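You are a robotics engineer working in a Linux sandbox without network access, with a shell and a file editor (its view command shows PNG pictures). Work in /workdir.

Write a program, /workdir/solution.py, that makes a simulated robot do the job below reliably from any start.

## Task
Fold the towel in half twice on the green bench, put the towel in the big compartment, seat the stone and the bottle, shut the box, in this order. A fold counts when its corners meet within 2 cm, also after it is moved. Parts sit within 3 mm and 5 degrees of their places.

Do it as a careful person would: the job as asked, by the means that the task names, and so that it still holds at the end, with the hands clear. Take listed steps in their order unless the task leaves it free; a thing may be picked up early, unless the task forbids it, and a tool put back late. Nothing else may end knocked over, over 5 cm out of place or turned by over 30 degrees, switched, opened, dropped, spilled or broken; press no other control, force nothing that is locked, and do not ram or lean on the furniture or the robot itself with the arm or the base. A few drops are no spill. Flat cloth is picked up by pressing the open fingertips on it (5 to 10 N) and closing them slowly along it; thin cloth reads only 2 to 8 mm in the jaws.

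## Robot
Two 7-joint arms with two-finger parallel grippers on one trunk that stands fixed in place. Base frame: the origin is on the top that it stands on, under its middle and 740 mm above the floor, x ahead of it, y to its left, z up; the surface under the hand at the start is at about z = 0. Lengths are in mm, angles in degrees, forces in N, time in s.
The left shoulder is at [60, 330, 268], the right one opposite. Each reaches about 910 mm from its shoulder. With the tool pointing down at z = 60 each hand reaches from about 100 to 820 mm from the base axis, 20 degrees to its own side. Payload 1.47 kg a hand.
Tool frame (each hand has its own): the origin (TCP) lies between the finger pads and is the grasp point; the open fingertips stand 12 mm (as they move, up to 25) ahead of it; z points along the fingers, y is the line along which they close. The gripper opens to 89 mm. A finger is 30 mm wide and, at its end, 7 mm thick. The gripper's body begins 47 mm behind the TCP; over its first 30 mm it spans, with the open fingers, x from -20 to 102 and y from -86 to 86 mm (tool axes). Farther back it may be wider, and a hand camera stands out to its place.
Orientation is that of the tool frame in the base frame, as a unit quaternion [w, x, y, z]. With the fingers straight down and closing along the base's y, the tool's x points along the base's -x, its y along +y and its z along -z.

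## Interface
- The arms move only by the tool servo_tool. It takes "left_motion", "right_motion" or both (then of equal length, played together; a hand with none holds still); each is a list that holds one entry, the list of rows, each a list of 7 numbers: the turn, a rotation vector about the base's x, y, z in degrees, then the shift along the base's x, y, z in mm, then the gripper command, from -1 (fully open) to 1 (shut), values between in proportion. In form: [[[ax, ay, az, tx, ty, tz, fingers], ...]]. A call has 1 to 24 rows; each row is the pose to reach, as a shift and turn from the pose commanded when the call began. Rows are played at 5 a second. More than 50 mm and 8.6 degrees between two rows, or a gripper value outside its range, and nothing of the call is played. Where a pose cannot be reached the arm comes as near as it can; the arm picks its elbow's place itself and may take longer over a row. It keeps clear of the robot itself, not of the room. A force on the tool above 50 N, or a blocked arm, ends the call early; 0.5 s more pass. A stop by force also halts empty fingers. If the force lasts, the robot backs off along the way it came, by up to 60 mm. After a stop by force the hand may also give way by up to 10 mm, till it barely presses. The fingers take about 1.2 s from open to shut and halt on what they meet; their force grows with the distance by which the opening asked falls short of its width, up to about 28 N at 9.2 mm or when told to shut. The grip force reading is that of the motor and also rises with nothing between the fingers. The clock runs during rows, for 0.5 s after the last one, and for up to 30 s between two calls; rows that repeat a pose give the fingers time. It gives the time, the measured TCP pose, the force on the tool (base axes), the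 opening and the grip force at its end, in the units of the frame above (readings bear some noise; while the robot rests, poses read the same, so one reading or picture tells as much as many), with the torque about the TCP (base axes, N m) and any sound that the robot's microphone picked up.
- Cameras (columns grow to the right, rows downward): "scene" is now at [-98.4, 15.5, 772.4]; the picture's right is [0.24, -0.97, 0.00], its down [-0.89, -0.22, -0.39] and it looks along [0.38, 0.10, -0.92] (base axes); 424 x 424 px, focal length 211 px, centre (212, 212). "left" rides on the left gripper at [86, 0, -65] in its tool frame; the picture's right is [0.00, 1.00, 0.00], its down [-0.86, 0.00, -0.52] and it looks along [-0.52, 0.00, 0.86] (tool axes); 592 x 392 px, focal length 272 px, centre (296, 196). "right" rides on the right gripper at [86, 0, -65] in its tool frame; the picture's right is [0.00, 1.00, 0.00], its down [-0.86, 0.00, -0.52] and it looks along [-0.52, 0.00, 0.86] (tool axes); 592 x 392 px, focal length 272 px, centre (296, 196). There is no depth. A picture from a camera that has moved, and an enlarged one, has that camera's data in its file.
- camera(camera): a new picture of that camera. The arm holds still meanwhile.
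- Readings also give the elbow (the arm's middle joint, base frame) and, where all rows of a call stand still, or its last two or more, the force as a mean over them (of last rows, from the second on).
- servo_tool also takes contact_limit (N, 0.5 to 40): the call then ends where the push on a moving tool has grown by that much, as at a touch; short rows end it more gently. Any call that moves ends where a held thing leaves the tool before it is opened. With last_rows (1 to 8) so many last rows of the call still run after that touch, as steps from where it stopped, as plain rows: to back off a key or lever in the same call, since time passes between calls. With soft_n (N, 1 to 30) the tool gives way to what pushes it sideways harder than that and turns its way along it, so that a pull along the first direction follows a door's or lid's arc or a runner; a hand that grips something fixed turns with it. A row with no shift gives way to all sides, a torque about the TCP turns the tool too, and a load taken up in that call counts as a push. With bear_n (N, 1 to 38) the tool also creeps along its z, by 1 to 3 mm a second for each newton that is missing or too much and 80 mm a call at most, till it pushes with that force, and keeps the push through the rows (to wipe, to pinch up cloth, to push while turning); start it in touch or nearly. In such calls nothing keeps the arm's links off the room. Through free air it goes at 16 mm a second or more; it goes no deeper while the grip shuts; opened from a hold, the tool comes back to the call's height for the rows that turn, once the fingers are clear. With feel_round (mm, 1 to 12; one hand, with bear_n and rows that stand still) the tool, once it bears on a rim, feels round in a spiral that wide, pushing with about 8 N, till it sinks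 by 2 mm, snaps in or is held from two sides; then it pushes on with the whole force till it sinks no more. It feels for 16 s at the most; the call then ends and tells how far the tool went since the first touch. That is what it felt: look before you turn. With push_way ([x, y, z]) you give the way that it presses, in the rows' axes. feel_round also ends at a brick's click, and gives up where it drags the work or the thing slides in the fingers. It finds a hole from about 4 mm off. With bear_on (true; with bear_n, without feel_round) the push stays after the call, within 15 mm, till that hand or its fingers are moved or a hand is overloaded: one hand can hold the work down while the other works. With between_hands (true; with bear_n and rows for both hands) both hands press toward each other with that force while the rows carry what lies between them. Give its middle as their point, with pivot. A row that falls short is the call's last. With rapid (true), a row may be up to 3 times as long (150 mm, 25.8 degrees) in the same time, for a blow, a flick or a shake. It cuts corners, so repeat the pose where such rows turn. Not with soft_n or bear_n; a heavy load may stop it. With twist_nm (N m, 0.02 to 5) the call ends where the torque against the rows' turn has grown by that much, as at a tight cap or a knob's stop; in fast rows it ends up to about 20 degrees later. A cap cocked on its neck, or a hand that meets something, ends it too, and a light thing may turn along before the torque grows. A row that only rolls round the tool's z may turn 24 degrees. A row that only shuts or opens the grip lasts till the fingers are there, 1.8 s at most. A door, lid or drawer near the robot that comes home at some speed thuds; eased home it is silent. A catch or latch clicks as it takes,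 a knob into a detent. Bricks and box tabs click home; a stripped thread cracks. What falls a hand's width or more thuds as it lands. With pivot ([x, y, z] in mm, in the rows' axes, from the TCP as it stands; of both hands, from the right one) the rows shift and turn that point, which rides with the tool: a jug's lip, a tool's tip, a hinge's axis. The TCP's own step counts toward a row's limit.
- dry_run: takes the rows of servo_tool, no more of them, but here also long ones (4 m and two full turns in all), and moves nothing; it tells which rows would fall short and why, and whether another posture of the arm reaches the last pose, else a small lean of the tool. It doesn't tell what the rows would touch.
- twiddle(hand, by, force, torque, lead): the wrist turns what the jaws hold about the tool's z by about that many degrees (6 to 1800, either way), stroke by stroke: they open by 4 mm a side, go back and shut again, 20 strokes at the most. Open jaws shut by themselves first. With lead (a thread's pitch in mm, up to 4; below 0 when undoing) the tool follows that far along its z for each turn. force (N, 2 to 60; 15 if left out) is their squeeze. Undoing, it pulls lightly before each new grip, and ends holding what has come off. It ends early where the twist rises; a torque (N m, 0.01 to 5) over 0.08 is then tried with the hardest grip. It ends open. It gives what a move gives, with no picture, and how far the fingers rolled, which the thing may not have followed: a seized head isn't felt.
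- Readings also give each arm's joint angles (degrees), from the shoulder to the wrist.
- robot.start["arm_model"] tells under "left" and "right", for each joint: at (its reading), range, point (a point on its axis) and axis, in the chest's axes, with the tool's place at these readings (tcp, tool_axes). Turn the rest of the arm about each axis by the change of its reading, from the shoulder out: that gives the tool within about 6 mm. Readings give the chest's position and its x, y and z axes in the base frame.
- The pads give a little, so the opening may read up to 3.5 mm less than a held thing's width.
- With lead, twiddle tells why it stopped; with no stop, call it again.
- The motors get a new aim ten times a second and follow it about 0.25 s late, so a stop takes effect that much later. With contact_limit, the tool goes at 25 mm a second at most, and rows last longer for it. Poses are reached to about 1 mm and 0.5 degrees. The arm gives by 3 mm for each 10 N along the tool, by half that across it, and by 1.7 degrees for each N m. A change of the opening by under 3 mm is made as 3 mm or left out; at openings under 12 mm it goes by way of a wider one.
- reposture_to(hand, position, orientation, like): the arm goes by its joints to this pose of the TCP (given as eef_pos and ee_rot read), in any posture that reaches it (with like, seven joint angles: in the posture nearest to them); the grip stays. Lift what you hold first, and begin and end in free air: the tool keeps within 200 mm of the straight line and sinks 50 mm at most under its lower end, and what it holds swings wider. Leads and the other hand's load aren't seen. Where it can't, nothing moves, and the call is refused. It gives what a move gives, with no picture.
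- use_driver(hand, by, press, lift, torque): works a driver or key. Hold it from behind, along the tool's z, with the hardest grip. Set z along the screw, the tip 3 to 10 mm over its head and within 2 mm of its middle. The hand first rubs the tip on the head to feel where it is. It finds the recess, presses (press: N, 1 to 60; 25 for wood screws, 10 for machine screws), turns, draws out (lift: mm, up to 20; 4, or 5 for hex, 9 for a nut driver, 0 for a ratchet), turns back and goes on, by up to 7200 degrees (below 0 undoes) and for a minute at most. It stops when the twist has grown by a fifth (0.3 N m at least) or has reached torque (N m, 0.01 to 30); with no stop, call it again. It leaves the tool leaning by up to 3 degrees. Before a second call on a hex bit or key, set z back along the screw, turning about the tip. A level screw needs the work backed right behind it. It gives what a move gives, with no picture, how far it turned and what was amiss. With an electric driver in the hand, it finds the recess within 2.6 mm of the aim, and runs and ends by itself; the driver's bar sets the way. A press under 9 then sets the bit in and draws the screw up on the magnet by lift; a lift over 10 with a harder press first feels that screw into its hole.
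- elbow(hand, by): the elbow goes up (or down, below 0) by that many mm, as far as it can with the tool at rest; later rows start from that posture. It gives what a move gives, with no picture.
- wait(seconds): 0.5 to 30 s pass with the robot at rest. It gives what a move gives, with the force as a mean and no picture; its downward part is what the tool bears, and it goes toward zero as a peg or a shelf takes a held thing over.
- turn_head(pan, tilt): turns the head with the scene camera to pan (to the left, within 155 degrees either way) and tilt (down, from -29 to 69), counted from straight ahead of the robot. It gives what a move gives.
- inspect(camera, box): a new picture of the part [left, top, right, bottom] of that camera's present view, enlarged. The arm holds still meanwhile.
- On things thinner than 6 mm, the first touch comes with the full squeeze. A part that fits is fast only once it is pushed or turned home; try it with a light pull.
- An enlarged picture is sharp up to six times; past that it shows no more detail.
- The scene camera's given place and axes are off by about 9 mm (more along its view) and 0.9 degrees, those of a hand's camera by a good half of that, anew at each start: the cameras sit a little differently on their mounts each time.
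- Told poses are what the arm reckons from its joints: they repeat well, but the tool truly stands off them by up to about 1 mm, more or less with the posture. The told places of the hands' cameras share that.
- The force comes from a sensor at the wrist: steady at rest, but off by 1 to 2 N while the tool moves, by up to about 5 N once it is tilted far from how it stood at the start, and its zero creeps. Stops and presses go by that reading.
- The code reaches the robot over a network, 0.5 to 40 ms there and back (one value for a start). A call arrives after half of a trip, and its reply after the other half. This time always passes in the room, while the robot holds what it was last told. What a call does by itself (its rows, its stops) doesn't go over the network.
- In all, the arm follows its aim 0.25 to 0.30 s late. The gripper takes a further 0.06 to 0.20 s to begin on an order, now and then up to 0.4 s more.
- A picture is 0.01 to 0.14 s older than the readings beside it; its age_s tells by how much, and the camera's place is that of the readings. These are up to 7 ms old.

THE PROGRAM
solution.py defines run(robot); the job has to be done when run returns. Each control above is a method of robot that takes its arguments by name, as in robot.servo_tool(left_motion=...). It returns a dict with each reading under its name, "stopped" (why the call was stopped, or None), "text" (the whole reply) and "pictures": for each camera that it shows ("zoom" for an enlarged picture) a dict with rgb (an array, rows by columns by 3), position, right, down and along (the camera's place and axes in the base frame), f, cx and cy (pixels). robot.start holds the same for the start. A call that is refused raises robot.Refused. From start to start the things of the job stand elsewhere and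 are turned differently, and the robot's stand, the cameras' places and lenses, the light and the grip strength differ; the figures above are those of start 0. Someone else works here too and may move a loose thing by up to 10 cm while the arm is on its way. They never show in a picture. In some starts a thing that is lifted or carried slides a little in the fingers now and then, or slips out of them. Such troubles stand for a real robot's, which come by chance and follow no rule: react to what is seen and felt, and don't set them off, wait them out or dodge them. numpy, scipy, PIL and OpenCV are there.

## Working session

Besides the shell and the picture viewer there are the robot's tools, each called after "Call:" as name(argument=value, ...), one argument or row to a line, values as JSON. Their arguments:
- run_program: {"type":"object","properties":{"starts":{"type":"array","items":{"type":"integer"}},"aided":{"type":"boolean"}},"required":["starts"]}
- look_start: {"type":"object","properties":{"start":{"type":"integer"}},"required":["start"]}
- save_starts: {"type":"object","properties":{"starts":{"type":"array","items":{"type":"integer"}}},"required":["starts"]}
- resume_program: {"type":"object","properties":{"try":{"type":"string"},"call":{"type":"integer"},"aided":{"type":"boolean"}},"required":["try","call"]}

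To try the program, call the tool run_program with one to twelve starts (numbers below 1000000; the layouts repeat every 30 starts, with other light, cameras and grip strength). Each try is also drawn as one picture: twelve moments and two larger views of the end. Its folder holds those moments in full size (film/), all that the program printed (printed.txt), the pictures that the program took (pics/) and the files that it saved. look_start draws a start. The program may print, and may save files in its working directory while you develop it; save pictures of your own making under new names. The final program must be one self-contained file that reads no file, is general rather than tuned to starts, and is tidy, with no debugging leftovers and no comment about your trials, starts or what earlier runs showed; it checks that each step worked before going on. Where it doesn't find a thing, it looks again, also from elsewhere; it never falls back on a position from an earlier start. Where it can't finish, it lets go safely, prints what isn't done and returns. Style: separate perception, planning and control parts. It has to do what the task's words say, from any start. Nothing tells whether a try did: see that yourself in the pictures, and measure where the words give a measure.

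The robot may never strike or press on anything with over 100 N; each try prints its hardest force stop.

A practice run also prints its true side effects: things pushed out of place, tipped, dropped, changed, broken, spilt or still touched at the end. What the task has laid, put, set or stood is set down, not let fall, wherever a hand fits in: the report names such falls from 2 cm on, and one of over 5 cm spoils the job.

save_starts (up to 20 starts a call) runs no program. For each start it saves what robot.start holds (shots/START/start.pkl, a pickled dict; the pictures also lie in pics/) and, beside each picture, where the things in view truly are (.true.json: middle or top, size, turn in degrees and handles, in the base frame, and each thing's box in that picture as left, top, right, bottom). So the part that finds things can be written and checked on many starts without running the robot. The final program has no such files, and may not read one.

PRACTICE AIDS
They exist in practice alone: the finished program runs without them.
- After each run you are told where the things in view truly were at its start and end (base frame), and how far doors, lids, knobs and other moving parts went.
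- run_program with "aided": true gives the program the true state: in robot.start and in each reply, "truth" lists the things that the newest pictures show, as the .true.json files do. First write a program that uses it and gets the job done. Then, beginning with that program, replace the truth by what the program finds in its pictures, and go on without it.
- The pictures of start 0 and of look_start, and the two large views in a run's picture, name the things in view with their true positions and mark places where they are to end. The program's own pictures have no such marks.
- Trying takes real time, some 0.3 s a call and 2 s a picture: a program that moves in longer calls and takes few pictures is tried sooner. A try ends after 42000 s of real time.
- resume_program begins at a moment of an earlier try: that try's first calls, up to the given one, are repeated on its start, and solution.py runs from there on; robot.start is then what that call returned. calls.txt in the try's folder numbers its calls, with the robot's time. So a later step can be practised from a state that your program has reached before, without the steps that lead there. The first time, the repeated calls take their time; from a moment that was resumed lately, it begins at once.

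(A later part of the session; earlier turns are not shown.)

```bash
cd /workdir && cat src/g_strokes.py
```

```text
# ======================================================================================
# Planning: handling the towel
#
# Every step with the towel is a stroke. To spread, halve or stow it, the jaws bite an edge,
# lift the towel till it hangs, take it to a station and lay it down there. The second fold,
# the flip, is made where the towel lies. A shift slides it over the bench under pressed
# fingertips. The frame of a bite faces from the edge into the cloth. A jaw's state is its
# frame, then its height and its tilt.
# ======================================================================================

BITE_DEPTH, CORNER_ROOM, LEAST_SPAN = 15.0, 50.0, 88.0
FULL_SPAN = TOWEL_SIDE - 2 * CORNER_ROOM
HALF_SIDE = TOWEL_SIDE / 2
SPANS = (LEAST_SPAN, 145.0, FULL_SPAN)
BERTH = {"stone": 50.0, "bottle": 80.0, "lid": 12.0}
TILTS = (0.0, 20.0, -20.0, 40.0, -40.0)


@dataclass(frozen=True)
class Jaw:
    """A hand at the towel's edge, with its camera to the left (side 1) or right (-1) and its wrist leaning that way."""
    hand: str
    side: int
    lean: float = 0.0

    def pose(self, state, opening=3.0):
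        axes = tool_axes(state[..., 2] - 90 * self.side, -self.lean, self.side * state[..., 4])
        tips = at_height(state[..., :2], state[..., 3] + 15 * np.sin(np.radians(abs(self.lean))))
        return Pose(tips - tip_length(opening) * axes[..., 2], axes)


@dataclass(frozen=True)
class Rub:
    """How the fingertips go from a `first` to a `last` opening while they press on the cloth.

    The jaw goes ahead by the part `drift` of that change, and its rear finger stands lower by `heel`.
    `trim` is a tilt that makes up for how the hand is off level.
    """
    first: float
    last: float
    drift: float
    heel: float
    force: float
    trim: float = 0.0

    @property
    def openings(self):
        return np.r_[[self.first] * 3, np.linspace(self.first, self.last, 11), self.last]

    def state(self, frames, opening, height=4.0):
        tilt = self.trim + np.degrees(np.arctan2(self.heel, max(opening + 7, 15)))
        return np.array([(*frame, height, tilt) for frame in placed(frames, self.drift * abs(opening - self.first))])


BITES = {"spread": Rub(42.0, 0.0, 0.2, 1.2, 8.0), "halve": Rub(46.0, 0.0, 0.2, 1.2, 8.0),
         "flip": Rub(55.0, 0.0, 0.35, 2.0, 8.0), "stow": Rub(70.0, 0.0, 0.35, 3.0, 8.0), "shift": Rub(88.0, 88.0, 0.0, 0.0, 8.0)}
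WIPE = Rub(14.0, 88.0, 0.5, 5.0, 4.0)


@dataclass(frozen=True)
class Stroke:
    """`kind` is "spread", "halve", "flip", "stow" or "shift"; the jaws hold at `offsets` to the left of the station."""
    kind: str
    offsets: tuple
    width: float
    length: float = TOWEL_SIDE

    @property
    def span(self):
        return self.offsets[0] - self.offsets[-1]

    @property
    def side(self):
        return 1 if sum(self.offsets) >= 0 else -1

    @property
    def way(self):
        """(along, height) of the jaws at the station."""
        if self.kind == "spread":
            return (self.length, 360.0 - 0.3 * self.span), (self.length - 215.0, 115.0), (0.0, 7.0)
        if self.kind == "halve":
            return (-25.0, 285.0), (215.0, 115.0), (110.0, 85.0), (31.0, 7.0)
        if self.kind == "flip":
            angles = np.linspace(0, np.pi, 21)
            return tuple(zip(34 + (self.length - 76) * (1 - np.cos(angles)) / 2, 8 + 105 * np.sin(angles) ** 1.4))
        return (55.0, 280.0), (65.0, 200.0), (20.0, 150.0), (-40.0, 80.0), (-60.0, 16.0)

    @property
    def sheet(self):
        """The part of the bench that the cloth sweeps, in the station's frame."""
        first, last = (-25.0, self.length - 10) if self.kind == "spread" else (-25.0, 185.0)
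        return Rect(np.array([(first + last) / 2, 0.0]), 0.0, (last - first, self.width))

    @property
    def stances(self):
        """The ways to put the hands on the bites, which are listed from left to right."""
        if not self.span:
            return [(Jaw(hand, side),) for hand in HANDS for side in (1, -1)]
        lean = float(np.interp(self.span, (LEAST_SPAN, 180), (24, 0)))
        ways = [(1, lean / 2, -1, lean / 2), (1, 0.0, -1, max(lean, 16.0)), (1, max(lean, 16.0), -1, 0.0)]
        ways += [(side, 0.0, side, 0.0) for side in (1, -1) if self.span > 180]
        return [(Jaw(hands[0], *way[:2]), Jaw(hands[1], *way[2:])) for hands in (HANDS, HANDS[::-1]) for way in ways]

    def state(self, station, along, height):
        return np.array([(*placed(station, along, offset), height, 0.0) for offset in self.offsets])

    def middle(self, station):
        """Where the middle of the towel comes to lie."""
        if self.kind == "flip":
            return placed(station, 0.75 * self.length, *self.offsets)[:2]
        return placed(station, 0.0 if self.kind == "stow" else self.sheet.centre[0])[:2]

    def tips(self, station):
        """Frames at which the towel's free corners come to lie, facing into the cloth."""
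        if self.kind == "spread":
            return [placed(station, self.length + 30 - 0.3 * self.span, 0.75 * end * self.span, -135 * end) for end in (1, -1)]
        if self.kind == "halve":
            return [placed(station, 0.0, end * HALF_SIDE, -45 * end) for end in (1, -1)]
        return [placed(station, self.length, 0.0, 135 * self.side) if self.kind == "flip" else placed(station, -102.0)]

    def next_holds(self, frames):
        """The holds that the towel may offer once this stroke has laid it at these stations."""
        if self.kind == "halve":
            return [flipping_hold(placed(frames, 0.0, end * HALF_SIDE, -90 * end), end) for end in (1, -1)]
        if self.kind != "spread":
            return [stowing_hold(*self.tips(frames))] if self.kind == "flip" else []
        if not self.span:
            return [Hold(spreading(LEAST_SPAN, end), [placed(placed(frames, 230, end * 40, -110 * end), 0, across) for across in (44, -44)])
                    for end in (1, -1)]
        edges = [placed(frames, self.length - 50, 0.0, 180), placed(frames, 130, self.side * (self.width / 2 - BITE_DEPTH), -90 * self.side)]
        return [Hold(HALVE, [placed(edge, 0.0, offset) for offset in HALVE.offsets]) for edge in edges]


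@dataclass
class Hold:
    """The frames of the bites for a stroke, a cost for how little it promises and, for a flip, its station."""
    stroke: Stroke
    bites: list
    cost: float = 0.0
    station: np.ndarray = None

    def moved(self, origin, goals):
        return replace(self, bites=[moved(bite, origin, goals) for bite in self.bites],
                       station=None if self.station is None else moved(self.station, origin, goals))


def spreading(span, end, length=325.0):
    """The stroke that lays the towel out from jaws `span` apart, with a corner by the left (end 1) or the right one."""
    width = min(TOWEL_SIDE, span + 150.0)
    outer = min(width / 2 - CORNER_ROOM, span) if span < FULL_SPAN else span / 2
    return Stroke("spread", tuple(sorted({end * outer, end * (outer - span)}, reverse=True)), width, length)


HALVE = Stroke("halve", (FULL_SPAN / 2, -FULL_SPAN / 2), TOWEL_SIDE)
STOW, SHIFT = Stroke("stow", (0.0,), HALF_SIDE), Stroke("shift", (0.0,), TOWEL_SIDE)


def flipping_hold(station, side, length=TOWEL_SIDE):
    """`station` faces from one pair of tips of the halved towel to the other, with the cloth on its left (side 1) or right."""
    offset = side * HALF_SIDE / 2
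    return Hold(Stroke("flip", (offset,), HALF_SIDE, length), [placed(station, BITE_DEPTH, offset)], station=station)


def stowing_hold(tips):
    """`tips` faces from the four tips of the folded towel to its middle."""
    return Hold(STOW, [placed(tips, 21.0)])


def unfolding_holds(towel, likely_tips):
    """The holds that bring a rumpled towel nearer to hanging flat from both ends of one edge. A stroke costs about 40."""
    def bite(index):
        return placed(np.r_[towel.at(index), towel.inward(index)], BITE_DEPTH)

    def pair(first, second):
        left, right = bite(min(first, second)), bite(max(first, second))
        facing = heading(left_of(right[:2] - left[:2]))
        return [np.r_[frame[:2], facing + np.clip(wrap(frame[2] - facing), -35, 35)] for frame in (left, right)]

    def thick(*indices):
        return sum(1 - towel.thinness(bite(index)) * towel.free.take(index, mode="wrap") for index in indices)

    def doubt(corner):
        thin = max(towel.thinness(placed(np.r_[corner.point, corner.inward], depth)) for depth in (26.0, 45.0))
        expected = any(norm(corner.point - tips[:2]) < 80 for tips in likely_tips)
        return (1 - np.sqrt(corner.merit) * (0.15 + 0.85 * thin)) * (0.7 if expected else 1.0)

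    corners, room = sorted(towel.corners, key=doubt)[:5], int(CORNER_ROOM)
    holds = [Hold(spreading(0.0, 1), [bite(index)], 125 + 25 * thick(index)) for index in range(0, len(towel.outline), 30)]
    holds += [Hold(spreading(0.0, 1), [np.r_[point, facing]], 190.0) for point in towel.prism.lattice(40)
              if towel.depth_inside(point) > 25 for facing in (0, 45, 90, 135)]
    for corner, way in itertools.product(corners, (1, -1)):
        first, run = corner.index + way * room, towel.smooth_run(corner.index, way)
        holds.append(Hold(spreading(0.0, 1), [bite(first)], 100 + 25 * (doubt(corner) + thick(first))))
        for span in SPANS:
            steps = [step for step in range(int(span), int(span) + 60, 4) if span <= norm((bite(first + way * step) - bite(first))[:2]) < span + 25]
            for second in [first + way * step for step in steps[:1] + steps[1:][-1:]]:
                beyond = np.clip(abs(second - corner.index) + 20 - run, 0, 60)
                cost = 72 - 0.16 * span + 12 * doubt(corner) + 32 * thick(first, second) + 0.2 * beyond
                holds.append(Hold(spreading(span, way), pair(first, second), cost))
    for start, end in itertools.permutations(corners, 2):
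        chord, arc = end.point - start.point, (end.index - start.index) % len(towel.outline)
        skews = np.abs(wrap(np.array([start.inward - 45, end.inward - 135]) - heading(chord)))
        if 200 < norm(chord) < TOWEL_SIDE + 12 and arc < 400 and skews.max() < 35:
            indices = start.index + room, start.index + arc - room
            cost = 30 * (doubt(start) + doubt(end)) + 18 * thick(*indices) + 0.1 * (TOWEL_SIDE - norm(chord)) + 0.2 * skews.sum()
            holds.append(Hold(HALVE, pair(*indices), cost))
    return holds


def folded_holds(towel, stroke, station):
    """The next holds on a towel that a stroke has folded at a station; none if its outline is not that of the fold."""
    middle = np.r_[towel.prism.centre, station[2] + wrap(towel.prism.yaw - station[2], 90.0)]
    size = np.ptp(np.percentile(towel.seen_from(middle), (8, 92), axis=0), axis=0)
    excess = size - (HALF_SIDE, stroke.width)
    note("folded?", excess, towel.area / size.prod())
    if (excess > 22).any() or (excess < -22).any() or not 0.9 < towel.area / size.prod() < 1.06:
        return []
    if stroke.kind == "flip":
        return [stowing_hold(towel.square_corner(placed(middle, size[0] / 2, -stroke.side * size[1] / 2, 135 * stroke.side)))]
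    tips = {end: towel.square_corner(placed(middle, -size[0] / 2, end * size[1] / 2, -45 * end))[:2] for end in (1, -1)}
    holds = [flipping_hold(np.r_[tips[end], heading(tips[-end] - tips[end])], end, norm(tips[1] - tips[-1])) for end in tips]
    return [replace(hold, bites=[placed(bite, towel.edge_ahead(bite, 15.0) + BITE_DEPTH) for bite in hold.bites]) for hold in holds]


def arm_margin(hand, joints, room, opening):
    """How far a working arm is from its limits and from the room."""
    tool = arm_chain(hand, joints)[2]
    prisms = [prism for prism in (*room.prisms.values(), *FEET[:2], *FEET[4:]) if (tool.point[..., 2] < prism.height + 100).any()]
    points = gripper_points(opening)
    return np.min([3 * (joint_slack(joints) - 3), reach_slack(joints), room_gap(hand, joints, room.walls) - 13,
                   3 * things_gap(tool, points, prisms), things_gap(tool, points, FEET[2:4]) - 21,
                   2 * np.nan_to_num(80 - np.abs(joints[..., 4]))], axis=0)


def pair_margin(joints):
    """How far the working arms are from each other, or the one from the resting other."""
    gap = arms_gap({**{hand: resting_posture(hand) for hand in HANDS}, **joints})
    return 5 * (gap - 4) if len(joints) == 2 else 2 * (gap - 33)


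def poise(stance, frames, height, tilts, room, opening=3.0):
    """Tilts each jaw at its frames so as to give its arm most room. Returns the states, the margins and the windings.

    A winding counts the full turns by which a wrist differs from its jaw's facing; it cannot change on the way.
    """
    frames = np.array(frames)
    states = np.concatenate([frames, np.broadcast_to([height, 0.0], frames.shape[:2] + (2,))], -1)
    joints, margins = np.full(frames.shape[:2] + (7,), np.nan), np.full(frames.shape[:2], -99.0)
    for (index, jaw), tilt in itertools.product(enumerate(stance), tilts):
        tight = np.flatnonzero((margins[index] < 25) & (margins[:index] > 0).all(0))
        trial = upright_posture(jaw.hand, jaw.pose(np.c_[states[index, tight, :4], np.full(len(tight), tilt)], opening))
        tight, trial = tight[np.isfinite(trial[:, 0])], trial[np.isfinite(trial[:, 0])]
        margin = arm_margin(jaw.hand, trial, room, opening)
        better = margin > margins[index, tight] + 4
        states[index, tight[better], 4] = tilt
        joints[index, tight[better]], margins[index, tight[better]] = trial[better], margin[better]
    margin = np.minimum(margins.min(0), pair_margin({jaw.hand: postures for jaw, postures in zip(stance, joints)}))
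    return states, margin, windings(stance, states, joints)


def windings(stance, states, joints):
    turns = [(posture[..., 0] - posture[..., 6] - state[..., 2] + 90 * jaw.side) / 360
             for jaw, state, posture in zip(stance, states, joints)]
    return np.nan_to_num(np.round(turns)).astype(int)


def tightness(margin):
    """The cost of working with so little room."""
    return np.where(margin > 0, 100 / (np.clip(margin, 0, 40) + 4), np.inf)


def widened(state, span):
    """The same state with the jaws that far apart."""
    middle = state[:, :2].mean(0)
    return np.c_[middle + span / 2 * unit(state[:, :2] - middle), state[:, 2:]]


def glide(states, step):
    """Closely spaced states of the jaws through the given ones; two jaws turn about their middle."""
    rows = []
    for start, goal in zip(states, states[1:]):
        turned = (goal - start)[:, 2].mean()
        middles = start[:, :2].mean(0), goal[:, :2].mean(0)
        spokes = start[:, :2] - middles[0], (goal[:, :2] - middles[1]) @ turn(2, turned)[:2, :2]
        length = norm((goal - start)[:, [0, 1, 3]].mean(0)) + abs(np.radians(turned)) * norm(spokes).max() + norm(spokes[1] - spokes[0]).max()
        for part in np.linspace(0, 1, int(max(length / step, norm((goal - start)[:, [2, 4]]).max() / 7)) + 2)[1:]:
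            state = start + (goal - start) * part
            state[:, :2] = state[:, :2].mean(0) + (spokes[0] + (spokes[1] - spokes[0]) * part) @ turn(2, -turned * part)[:2, :2]
            rows.append(state)
    return np.array(rows)


def way_margin(stance, joints, states, room, opening=3.0):
    """The least margin of the arms as they follow the jaws through these states."""
    rows = glide(states, 45.0)
    postures = {jaw.hand: follow(jaw.hand, joints[jaw.hand], jaw.pose(rows[:, index], opening)) for index, jaw in enumerate(stance)}
    return min([pair_margin(postures).min()] + [arm_margin(hand, postures[hand], room, opening).min() for hand in postures])


def postures_at(stance, state):
    return {jaw.hand: upright_posture(jaw.hand, jaw.pose(own)) for jaw, own in zip(stance, state)}


@dataclass
class Course:
    """A planned stroke: the jaws' states from the bite till they hang at the station, and from there till they let go."""
    stroke: Stroke
    stance: tuple
    station: np.ndarray
    carry: list
    lay: list
    cost: float

    def sweeps(self, towel, points):
        """How far points lie from the part of the bench that the towel and the jaws pass over."""
        spots = [towel.outline]
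        spots += [jaw.pose(state).outward(gripper_points(56.0))[:36, :2] for jaw, state in zip(self.stance, self.carry[0])]
        if self.stroke is SHIFT:
            spots += [moved(at_height(point, 0.0), self.carry[0][0, :3], glide(self.carry + self.lay, 40.0)[:, 0, :3])[:, :2]
                      for point in towel.outline[::20]]
        elif self.stroke.kind in ("spread", "halve"):
            spots += [self.carry[-2][:, :2].mean(0) + 0.3 * self.stroke.width * direction(np.arange(0, 360, 45)),
                      np.array([placed(self.station, *corner)[:2] for corner in self.stroke.sheet.corners()])]
        hull = cv2.convexHull(np.concatenate(spots).astype(np.float32))[:, 0]
        normals = -left_of(unit(np.roll(hull, -1, 0) - hull))
        return (points @ normals.T - (hull * normals).sum(1)).max(-1)


class StrokePlanner:
    """Finds for a hold the hands and the station from which the later strokes can be made too."""

    SHIFTING, IN_THE_WAY = 16.0, {"stone": 5.0, "bottle": 5.0, "lid": 8.0}

    def __init__(self, room, box):
        room = room.without("towel", *SEATS)
        self.box, self.room = box, room.with_open_box()
        self.grid = Grid(room.bench.centre, np.ptp(room.bench.corners(), axis=0) / 2 + 60, 8.0)
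        self.clearance = room.clearance(self.grid.points)
        self.frames, self.stations = {}, {}

    @staticmethod
    def _sheets(stroke, frames):
        return np.stack([placed(frames, *point)[..., :2] for point in stroke.sheet.lattice(50)], -2)

    def _free_frames(self, stroke):
        """The stations at which the cloth has room, how much, and the cost of the strokes that would follow."""
        if stroke is STOW:
            centre = self.box.pose.outward(at_height(COMPARTMENT.centre, 0.0))
            return np.array([(*centre[:2], self.box.yaw + turned) for turned in range(45, 360, 90)]), np.full(4, 99.0), np.zeros(4)
        frames = np.array(list(itertools.product(range(0, 680, 22), range(-506, 507, 22), range(0, 360, 15))), float)
        middles = placed(frames, stroke.sheet.centre[0])[:, :2]
        frames = frames[np.max([norm(middles - SHOULDER[hand][:2]) for hand in HANDS], axis=0) < 760]
        margins = self.grid.read(self.clearance, self._sheets(stroke, frames), -99.0).min(1)
        free = np.flatnonzero(margins > 0)
        free = free[np.linspace(0, len(free) - 1, min(len(free), 2500)).astype(int)]
        onward = np.array([self._costs(hold) for hold in stroke.next_holds(frames[free])])
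        onward = np.minimum(onward - onward.min(initial=999.0), 2 * self.SHIFTING)
        return frames[free], margins[free], onward.min(0) if stroke is HALVE else onward.mean(0)

    def _workable(self, stroke, stance):
        """The stations at which a stance can make a stroke, their costs and the hands' difference in winding."""
        if stroke not in self.frames:
            self.frames[stroke] = self._free_frames(stroke)
        if (stroke, stance) not in self.stations:
            (frames, margins, onward), first = self.frames[stroke], None
            for key in stroke.way[::-1]:
                _, margin, winding = self._poise_at(stroke, stance, frames, key)
                first = winding if first is None else first
                keep = (margin > 0) & (winding == first).all(0)
                frames, margins, onward, first = frames[keep], np.minimum(margins, margin)[keep], onward[keep], first[:, keep]
            self.stations[stroke, stance] = frames, tightness(margins) + onward, first[0] - first[-1]
        return self.stations[stroke, stance]

    def _poise_at(self, stroke, stance, frames, key):
        along, height = key
        tilts, opening = (TILTS, 3.0) if height > 50 else (TILTS[:3 if stroke.kind == "spread" else 1], 30.0)
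        return poise(stance, [placed(frames, along, offset) for offset in stroke.offsets], height, tilts, self.room, opening)

    def _passing(self, stance, keys):
        """What it costs a hand to pass one (frames, height, opening) after another."""
        _, margins, turns = zip(*(poise(stance, [frames], height, TILTS[:1], self.room, opening) for frames, height, opening in keys))
        return tightness(np.min(margins, axis=0) * (np.ptp(turns, axis=0)[0] == 0))

    def _taking(self, hold, stance):
        """For holds with arrays of frames: the jaws' first states, and what it costs a stance to make the stroke."""
        stroke = hold.stroke
        bitten, margin, winding = poise(stance, hold.bites, 0.0, TILTS[:1], self.room, BITES[stroke.kind].first + 6)
        if stroke.kind == "flip":
            keys = (BITE_DEPTH, 0.0, 60.0), (*stroke.way[10], 3.0), (stroke.length - 35, 0.0, FULL_OPENING)
            return [bitten], self._passing(stance, [(placed(hold.station, along, *stroke.offsets), *rest) for along, *rest in keys])
        inward, height = stroke.way[0][1] * np.array((0.3, 0.95) if stroke is STOW else (0.12, 0.6))
        lifted, good = bitten.copy(), margin > 0
        ahead = inward * np.mean([direction(frames[good, 2]) for frames in hold.bites], axis=0)
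        lifted[:, good], high, high_winding = poise(stance, [frames[good] + at_height(ahead, 0.0) for frames in hold.bites], height, TILTS, self.room)
        margin[good] = np.where((high_winding == winding[:, good]).all(0), np.minimum(margin[good], high), 0.0)
        _, costs, twists = self._workable(stroke, stance)
        laying = np.array([costs[twists == twist].min(initial=np.inf) for twist in (0, 1, 2, -2, -1)])[(winding[0] - winding[-1]).clip(-2, 2)]
        return [bitten, lifted], tightness(margin) + sum(jaw.lean ** 2 for jaw in stance) / 80 + laying

    def _costs(self, hold):
        """For holds with arrays of frames: the cost of the stroke in the best stance, and after a flip that of stowing."""
        costs = np.min([self._taking(hold, stance)[1] for stance in hold.stroke.stances], axis=0)
        if hold.stroke.kind == "flip":
            costs += np.minimum(self._costs(*hold.stroke.next_holds(hold.station)), 3 * self.SHIFTING)
        return costs

    def onward(self, stroke, stance, carry, joints, span, loose):
        """The best course for jaws that start from these postures, pass the states `carry` and then keep a span, or None."""
        frames, costs, twists = self._workable(stroke, stance)
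        winding, sheets = windings(stance, carry[0], [joints[jaw.hand] for jaw in stance]), self._sheets(stroke, frames)
        costs = np.where(twists == winding[0] - winding[-1], costs + norm(frames[:, :2] - carry[0][0, :2]) / 150, np.inf)
        for name, prism in loose.items():
            costs += self.IN_THE_WAY[name] * (prism.distance(sheets).min(-1, initial=999) < BERTH[name])
        for _ in range(12):
            if not np.isfinite(costs).any():
                break
            best = costs.argmin()
            keys = [self._poise_at(stroke, stance, frames[best:best + 1], key) for key in stroke.way]
            unwind = 360.0 * (keys[0][2][0, 0] - winding[0])
            lay = [widened(states[:, 0] + [0, 0, unwind, 0, 0], span) for states, _, _ in keys]
            middle = glide([carry[-1], lay[0]], 10.0)
            middle = middle[len(middle) // 2]
            middle[:, 3] = lay[0][:, 3]
            for pull in (0.0, 0.3, 0.6):
                via = middle + np.r_[pull * ((420.0, 0.0) - middle[:, :2].mean(0)), 0, 0, 0]
                if way_margin(stance, joints, [*carry, via, *lay], self.room) > 0:
                    return Course(stroke, stance, frames[best] + [0, 0, unwind], [*carry, via, lay[0]], lay[1:], costs[best])
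            costs[(norm(frames[:, :2] - frames[best, :2]) < 40) & (np.abs(wrap(frames[:, 2] - frames[best, 2])) < 20)] = np.inf
        return None

    def _course(self, hold, stance, carry, loose):
        joints = postures_at(stance, carry[0])
        if hold.stroke.kind != "flip":
            return self.onward(hold.stroke, stance, carry, joints, hold.stroke.span, loose)
        states = carry + [hold.stroke.state(hold.station, *key) for key in hold.stroke.way]
        if way_margin(stance, joints, states[::3], self.room) > 0:
            return Course(hold.stroke, stance, hold.station, states[:17], states[17:], 0.0)
        return None

    def _shifts(self, hold, towel):
        """Courses that slide the towel to where a hold can be taken with room to spare."""
        middle = np.mean(hold.bites, axis=0)
        start = placed(middle, 45.0, 0.0, 90.0) if hold.stroke.kind in ("spread", "halve") else np.r_[towel.prism.centre, middle[2]]
        steps = np.array(list(itertools.product(range(-360, 361, 30), range(-360, 361, 30), range(-180, 181, 18))), float)
        rim = at_height(towel.outline[::30], 0.0)
        first, midway, last = (-np.min([self.grid.read(self.clearance, moved(point, start, start + part * steps), -99.0) for point in rim], axis=0)
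                               for part in (0.0, 0.5, 1.0))
        allowed = 30.0 if hold.stroke.kind in ("spread", "halve") else -5.0
        keep = (midway < np.maximum(1.5 * allowed, first + 5)) & (last < allowed)
        steps, costs = steps[keep], (norm(steps[:, :2]) / 40 + np.abs(steps[:, 2]) / 12 + 0.2 * (midway.clip(0) + (last + 10).clip(0)))[keep]
        for slip in ((0, 0, 0), (18, 18, 12), (-18, -18, 12), (18, -18, -12), (-18, 18, -12)):
            costs = costs + self._costs(hold.moved(start, start + steps + slip)).clip(max=90.0 if any(slip) else np.inf) / 5
            keep = np.argsort(costs)[:min(np.isfinite(costs).sum(), 600)]
            steps, costs = steps[keep], costs[keep]
        for stance, turned in itertools.product(SHIFT.stances, (0.0, 45.0, -45.0)) if len(steps) else ():
            totals = costs + abs(turned) / 10 + self._passing(stance, [(start + part * steps + [0, 0, turned], 0.0, FULL_OPENING) for part in (0, 0.5, 1)])
            states = [np.r_[start + part * steps[totals.argmin()] + [0, 0, turned], 0.0, 0.0][None] for part in (0, 1)]
            if np.isfinite(totals.min()) and way_margin(stance, postures_at(stance, states[0]), states, self.room, FULL_OPENING) > 0:
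                yield Course(SHIFT, stance, states[1][0, :3], states[:1], states[1:], hold.cost + totals.min())

    def courses(self, holds, towel, loose, shifts_made):
        """Courses for these holds or towards them, the most promising first. `loose` has the things that can be put aside."""
        options = []
        for stroke in {hold.stroke for hold in holds}:
            group = [hold for hold in holds if hold.stroke == stroke]
            joined = Hold(stroke, list(np.swapaxes([hold.bites for hold in group], 0, 1)), station=np.array([hold.station for hold in group]))
            takings = [self._taking(joined, stance) for stance in stroke.stances]
            later = np.nan_to_num(self._costs(joined)) - np.nan_to_num(np.min([costs for _, costs in takings], axis=0))
            for stance, (carry, costs) in zip(stroke.stances, takings):
                options += [(group[index].cost + costs[index] + later[index], group[index], stance, [states[:, index] for states in carry])
                            for index in np.flatnonzero(np.isfinite(costs))]
        shifting = self.SHIFTING * (1 + shifts_made)
        options += [(hold.cost + shifting + 15, hold, None, None) for hold in sorted(holds, key=lambda hold: hold.cost)[:4]]
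        while options:
            options.sort(key=lambda option: -option[0])
            cost, hold, stance, carry = options.pop()
            if hold is None:
                yield carry
            elif stance is None:
                options += [(course.cost + shifting, None, None, course) for course in self._shifts(hold, towel)]
            elif course := self._course(hold, stance, carry, loose):
                yield replace(course, cost=cost)


def plan_approach(course, room):
    """Postures just over the bites, as (hand, joints) in the order in which the hands can go there, or None."""
    over, opening = course.carry[0] + [0, 0, 0, 85.0, 0], BITES[course.stroke.kind].first
    span = norm(over[0, :2] - over[-1, :2])
    for apart, order in itertools.product((0, 50, 100, 160), itertools.permutations(range(len(over)))):
        postures, approach = {hand: resting_posture(hand) for hand in HANDS}, []
        for index in order:
            hand, state = course.stance[index].hand, widened(over, span + apart * len(approach))[index]
            joints = upright_posture(hand, course.stance[index].pose(state))
            refused = any(arm == hand and np.abs(joints - posture).max() < 2 for arm, posture in room.refused)
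            if refused or arm_margin(hand, joints, room, opening) <= 0 or arms_gap({**postures, hand: joints}) < 33 or not find_route(
                    hand, postures[hand], joints, lambda trial: posture_gap(hand, trial, room, postures[other(hand)], opening), room):
                break
            postures[hand] = joints
            approach.append((hand, joints))
        else:
            return approach
    return None


def plan_parking(thing, course, towel, room):
    """A carry that takes a thing out of a course's way, and as far as can be out of the reach that the hands share."""
    def cost_of(points):
        shared = np.max([norm(points - SHOULDER[hand][:2]) for hand in HANDS], axis=0).min(1)
        return 0.3 * (850 - shared).clip(0) + 3 * (BERTH[thing.name] + 25 - course.sweeps(towel, points).min(1)).clip(0)

    carries = (plan_carry(thing, goals, costs, room) for goals, costs in free_poses(thing, room, cost_of))
    return next((carry for carry in carries if carry), None)
```

```bash
cd /workdir && cat src/h_control.py
```

```text
# ======================================================================================
# Control
# ======================================================================================

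class Arms:
    """Moves the arms and keeps the last readings and the commanded poses."""

    ROWS_PER_CALL = 21

    def __init__(self, robot):
        self.robot = robot
        self.reply = robot.start
        self.aim = {hand: self.pose(hand) for hand in HANDS}
        self.opening = {hand: min(self.width(hand) + 0.1, FULL_OPENING) for hand in HANDS}
        self.refused = []

    def pose(self, hand):
        w, x, y, z = self.reply[f"{hand}_ee_rot"]
        return Pose(np.array(self.reply[f"{hand}_eef_pos"], float), Rotation.from_quat([x, y, z, w]).as_matrix())

    def joints(self, hand):
        return np.array(self.reply[f"{hand}_joint angles"], float) * JOINT_SIGNS[hand]

    def width(self, hand):
        return float(self.reply[f"{hand}_grip_width"])

    def force(self, hand):
        return np.array(self.reply[f"{hand}_wrist_force"], float)

    def _rows(self, hand, poses, openings):
        aim = self.aim[hand]
        return [[[float(value) for value in (*turn_vector(pose.axes @ aim.axes.T), *(pose.point - aim.point),
                                             np.clip(1 - 2 * opening / FULL_OPENING, -1, 1))]
                 for pose, opening in zip(poses, openings)]]

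    def play(self, paths, openings=None, may_slip=False, **options):
        """Plays a list of poses for each given hand. Returns whether a touch that was asked for ended it.

        With `may_slip` the hands go on when something leaves their fingers.
        """
        count = max(len(path) for path in paths.values())
        paths = {hand: list(path) + [path[-1]] * (count - len(path)) for hand, path in paths.items()}
        grips = {hand: np.broadcast_to((openings or self.opening)[hand], count) for hand in paths}
        first = 0
        while first < count:
            part = slice(first, min(first + self.ROWS_PER_CALL, count))
            motions = {f"{hand}_motion": self._rows(hand, paths[hand][part], grips[hand][part]) for hand in paths}
            try:
                self.reply = self.robot.servo_tool(**motions, **options)
            except self.robot.Refused as refusal:
                raise Trouble(f"a move was refused: {refusal}")
            stopped = self.reply["stopped"] or ""
            fell_short = "out of reach" in self.reply["text"]
            slipped = re.search(r"row (\d+).*left the tool", stopped)
            first = min(first + max(int(slipped[1]), 1), part.stop) if slipped else part.stop
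            for hand in paths:
                self.opening[hand] = float(grips[hand][first - 1])
                lost = stopped or fell_short or "bear_n" in options or "soft_n" in options
                self.aim[hand] = self.pose(hand) if lost else paths[hand][first - 1]
            if "as much as was asked" in stopped or "feel_round" in options:
                return True
            if may_slip and "left the tool" in stopped:
                self.move({hand: paths[hand][first - 1] for hand in paths}, may_slip=True)
            elif stopped or fell_short:
                raise Trouble(stopped or "out of reach")
        return False

    def move(self, goals, step=45.0, settle=0, **options):
        """Takes the given hands on straight ways to their goals, all arriving together."""
        count = max(len(straight(self.aim[hand], goal, step)) for hand, goal in goals.items())
        return self.play({hand: straight(self.aim[hand], goal, count=count) + [goal] * settle
                          for hand, goal in goals.items()}, **options)

    def shift(self, hand, shift, **options):
        return self.move({hand: self.aim[hand].shifted(shift)}, **options)

    def settle(self, hand, goal):
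        """Moves to `goal` and takes up what the arm falls short of it."""
        self.move({hand: goal}, settle=1)
        pose = self.pose(hand)
        self.move({hand: Pose(2 * goal.point - pose.point, goal.axes @ pose.axes.T @ goal.axes)}, settle=1)

    def grip(self, openings, rows=1):
        ramps = {hand: np.linspace(self.opening[hand], opening, rows + 1)[1:] for hand, opening in openings.items()}
        self.play({hand: [self.aim[hand]] * rows for hand in openings}, ramps, may_slip=True)

    def open(self, hand):
        if self.opening[hand] < FULL_OPENING - 0.5:
            self.grip({hand: FULL_OPENING})

    def reposture(self, hand, joints):
        pose = arm_chain(hand, joints)[2]
        x, y, z, w = Rotation.from_matrix(pose.axes).as_quat()
        try:
            self.reply = self.robot.reposture_to(hand=hand, position=pose.point.tolist(), orientation=[w, x, y, z],
                                                 like=(joints * JOINT_SIGNS[hand]).tolist())
        except self.robot.Refused as refusal:
            self.refused.append((hand, joints))
            raise Trouble(f"a posture was refused: {refusal}")
        arrived = norm(self.pose(hand).point - pose.point) < 4.0
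        self.aim[hand] = pose if arrived else self.pose(hand)
        if self.reply["stopped"] or not arrived:
            raise Trouble(self.reply["stopped"] or "the arm did not reach its posture")

    def wait(self, seconds):
        self.reply = self.robot.wait(seconds=seconds)


class Eyes:
    """Takes the pictures and learns how the cameras sit on their mounts."""

    def __init__(self, arms):
        self.arms = arms
        self.mounts = {name: [] for name in (*HANDS, "scene")}
        self.last = {}

    def _view(self, name, picture):
        mount = np.median(self.mounts[name], axis=0) if self.mounts[name] else np.zeros(6)
        return View(picture, mount, self.last[name].bench_tint if name in self.last else None)

    def look(self, name):
        view = self._view(name, self.arms.robot.camera(camera=name)["pictures"][name])
        if name in HANDS and self.arms.width(name) > FULL_OPENING - 1 and len(self.mounts[name]) < 7:
            mount = hand_camera_mount(view, self.arms.pose(name), self.arms.width(name))
            if mount is not None:
                self.mounts[name].append(mount)
                view = view.mounted(np.median(self.mounts[name], axis=0))
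        self.last[name] = view
        return view

    def enlarge(self, centre, radius):
        """The scene camera's picture of the bench round `centre`."""
        whole = self.last["scene"]
        pixels = whole.project(drum(radius, 0, 40) + at_height(centre, 0.0))
        size = np.array(whole.rgb.shape[1::-1])
        side = min(np.ptp(pixels, axis=0).max(), size.min())
        first = ((pixels.min(0) + pixels.max(0) - side) / 2).clip(0, size - side)
        box = [int(value) for value in (*first, *(first + side))]
        return self._view("scene", self.arms.robot.inspect(camera="scene", box=box)["pictures"]["zoom"])


class Workplace:
    """Keeps what is known about the bench and takes the hands safely about it."""

    def __init__(self, robot):
        self.arms = Arms(robot)
        self.eyes = Eyes(self.arms)
        self.bench = self.wall = self.towel = None
        self.things = {}

    @property
    def room(self):
        prisms = {name: thing.prism for name, thing in self.things.items()}
        if self.towel is not None:
            prisms["towel"] = self.towel.prism
        point, normal = self.wall
        return Room(self.bench, [(point + normal * (20.0 if self.eyes.mounts["scene"] else 50.0), normal)], prisms,
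                    self.arms.refused)

    def go(self, hand, joints, load=None):
        arms = self.arms
        room = self.room.without(load.name) if load else self.room
        points = arms.pose(hand).inward(load.skin) if load else None

        def gap_of(postures):
            return posture_gap(hand, postures, room, arms.joints(other(hand)), arms.width(hand), points)

        if np.abs(joints - arms.joints(hand)).max() > 1.0:
            route = find_route(hand, arms.joints(hand), joints, gap_of, room)
            if route is None:
                arms.refused.append((hand, joints))
                raise Trouble(f"no clear way for the {hand} arm")
            for posture in route:
                arms.reposture(hand, posture)

    def travel(self, hand, pose, load=None):
        joints = upright_posture(hand, pose)
        if joint_slack(joints) < 0:
            raise Trouble(f"the {hand} arm cannot take that pose")
        self.go(hand, joints, load)

    def rise(self, *hands):
        low = {hand: self.arms.aim[hand].at(125.0) for hand in hands if self.arms.aim[hand].point[2] < 115.0}
        if low:
            self.arms.move(low, may_slip=True)

    def rest(self, *hands):
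        """Takes the hands out of the way; where one is in the other's way, it parts them first."""
        self.rise(*hands)
        order = sorted(hands, key=lambda hand: norm(self.arms.aim[hand].point - SHOULDER[hand]))
        for tries_left in range(5, -1, -1):
            try:
                for hand in order:
                    self.go(hand, resting_posture(hand))
                return
            except Trouble:
                self.arms.refused[:] = [(arm, joints) for arm, joints in self.arms.refused if (joints != resting_posture(arm)).any()]
                if not tries_left:
                    raise
                self._give_way(hand)
                order = [other(hand), hand]

    def _give_way(self, hand):
        """Shifts a hand a little, the way that gives its arm the most room."""
        arms = self.arms
        goals = [arms.aim[hand].shifted(40 * unit(way)) for way in itertools.product((-1, 0, 1), (-1, 0, 1), (0, 1))]
        postures = np.array([follow(hand, arms.joints(hand), [goal])[0] for goal in goals])
        margins = np.minimum(posture_gap(hand, postures, self.room, arms.joints(other(hand))), 20 * joint_slack(postures))
        with contextlib.suppress(Trouble):
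            arms.move({hand: goals[margins.argmax()]}, step=15.0, may_slip=True)

    def look_at(self, target, distance=340.0, avoid=None):
        """A hand camera's picture of a point, taken from well away from the point `avoid`."""
        for hand in sorted(HANDS * 2, key=lambda hand: abs(norm(target - SHOULDER[hand]) - 480)):
            joints = looking_posture(hand, target, distance, self.room, self.arms.joints(hand), avoid)
            if joints is not None:
                self.rest(other(hand))
                self.rise(hand)
                try:
                    self.go(hand, joints)
                except Trouble:
                    continue
                self.arms.open(hand)
                return self.eyes.look(hand)
        self.rest(*HANDS)
        return self.eyes.enlarge(target, 200.0)

    def _note(self, views, names):
        """Notes where the views show the named things."""
        found = [find_thing(view, name, self.bench) for view in views for name in names]
        for thing, _ in sorted(found, key=lambda match: -match[1]):
            if thing and thing.name not in self.things and all(
                    known.prism.distance(thing.centre) > 0 for known in self.things.values()):
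                self.things[thing.name] = turn_insert_ahead(views, thing) if thing.name == "box" else thing

    def search(self, names, looks):
        """Looks for things anew: with the head, then with the hands wherever the bare bench has not been seen."""
        for name in names:
            self.things.pop(name, None)
        self.rest(*HANDS)
        views = overview = [self.eyes.enlarge(self.bench.outward((along, 0.0)), 330.0) for along in (-290.0, 0.0, 290.0)]
        unseen = replace(self.bench, size=np.subtract(self.bench.size, 60)).lattice(20)
        for looks_left in range(looks, -1, -1):
            self._note(views, [name for name in names if name not in self.things])
            for view in views:
                points = at_height(unseen, 0.0)
                unseen = unseen[(view.sample(view.material("bench"), view.project(points)) < 0.5) | (view.pixel_size(points) > 2.4)]
            hidden = unseen[self.room.without("towel").clearance(unseen) > 12]
            if set(names) <= set(self.things) or not len(hidden) or not looks_left:
                break
            near = norm(hidden[:, None] - hidden) < 130
            spot = hidden[near[near.sum(1).argmax()]].mean(0)
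            views = [self.look_at(at_height(spot, 0.0))]
            unseen = unseen[norm(unseen - spot) > 110]
        return overview

    def measure(self, name):
        """Looks at a thing from near by; searches the bench, the box and the lid if it is not where it was."""
        if name not in self.things or not self._look_round(self.things[name]):
            last = self.things.get(name)
            self.search([name], 10)
            guesses = [self.things[name]] if name in self.things else []
            guesses += [Thing(name, standing(prism.centre, last.yaw if last else 0.0))
                        for prism in self.room.without(name, "stone", "bottle").prisms.values()]
            if not any(self._look_round(guess) for guess in guesses):
                raise Trouble(f"the {name} was not found")
        return self.things[name]

    def _look_round(self, guess):
        """Looks for a thing near a guess, from two sides if need be. Returns whether it is found."""
        name, target = guess.name, at_height(guess.centre, 20.0)
        distance = 340.0 if name in ("box", "lid") else 270.0
        views = []
        for _ in range(2):
            views.append(self.look_at(target, distance, views[0].pose.point if views else None))
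            if self.recognise(views[-1], guess):
                return True
        thing = name != "box" and locate_roughly(views, name, guess.centre, guess.yaw)
        if thing:
            self.things[name] = thing
        return bool(thing)

    def recognise(self, view, guess):
        """Notes where a view shows a thing lying on the bare bench near a guess. Returns whether it does."""
        name = guess.name
        thing, support = fit_thing([view], name, (*guess.centre, guess.yaw), standing if guess.upright else lying)
        if support < 0.6 or not looks_right(view, thing):
            thing, _ = find_thing(view, name, disc(guess.centre, 250.0))
        others = self.room.without(name, "towel", "stone", "bottle").prisms.values() if name != "box" else ()
        if thing is None or any(prism.distance(thing.prism.lattice(20)).min() < -6 for prism in others):
            return False
        self.things[name] = turn_insert_ahead([view], thing) if name == "box" else thing
        return True

    def find_towel(self, near=None):
        """Looks at the towel with the hands till all of its outline has been seen against the bench."""
        if near is None:
            self.rest(*HANDS)
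            near = Towel([self.eyes.look("scene")], self.bench).prism.centre
        views = []
        for _ in range(3):
            views.append(self.look_at(at_height(near, 0.0), 440.0, views[-1].pose.point if views else None))
            self.towel = Towel(views, self.bench)
            if (~self.towel.free).sum() < 25:
                break
            near = (self.towel.prism.centre + self.towel.outline[~self.towel.free].mean(0)) / 2
        self._note(views, [name for name in SEATS if name not in self.things])
        return self.towel

    def _learn_mount(self, hand):
        """Shows a hand's camera its open fingers before one background after another."""
        self.arms.open(hand)
        for wrist in (0.0, 100.0, -100.0, 50.0, -50.0):
            if len(self.eyes.mounts[hand]) < 3:
                self.go(hand, np.r_[resting_posture(hand)[:6], wrist])
                self.eyes.look(hand)
        self.rest(hand)

    def survey(self):
        self.arms.reply = self.arms.robot.turn_head(pan=0.0, tilt=62.0)
        self.bench, self.wall = find_bench(self.eyes.look("scene"))
        self.rest(*HANDS)
        for hand in HANDS:
            self._learn_mount(hand)
        self.arms.reply = self.arms.robot.turn_head(pan=float(self.bench.centre[1] / 15), tilt=62.0)
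        self.bench, self.wall = find_bench(self.eyes.look("scene"))
        overview = self.search(["box", "lid", "stone", "bottle"], 5)
        self.eyes.mounts["scene"] = [scene_camera_mount(overview, [self.measure("lid"), self.measure("box")])]
        self.eyes.last["scene"] = self.eyes.last["scene"].mounted(self.eyes.mounts["scene"][0])
        self.bench, self.wall = find_bench(self.eyes.last["scene"])
```

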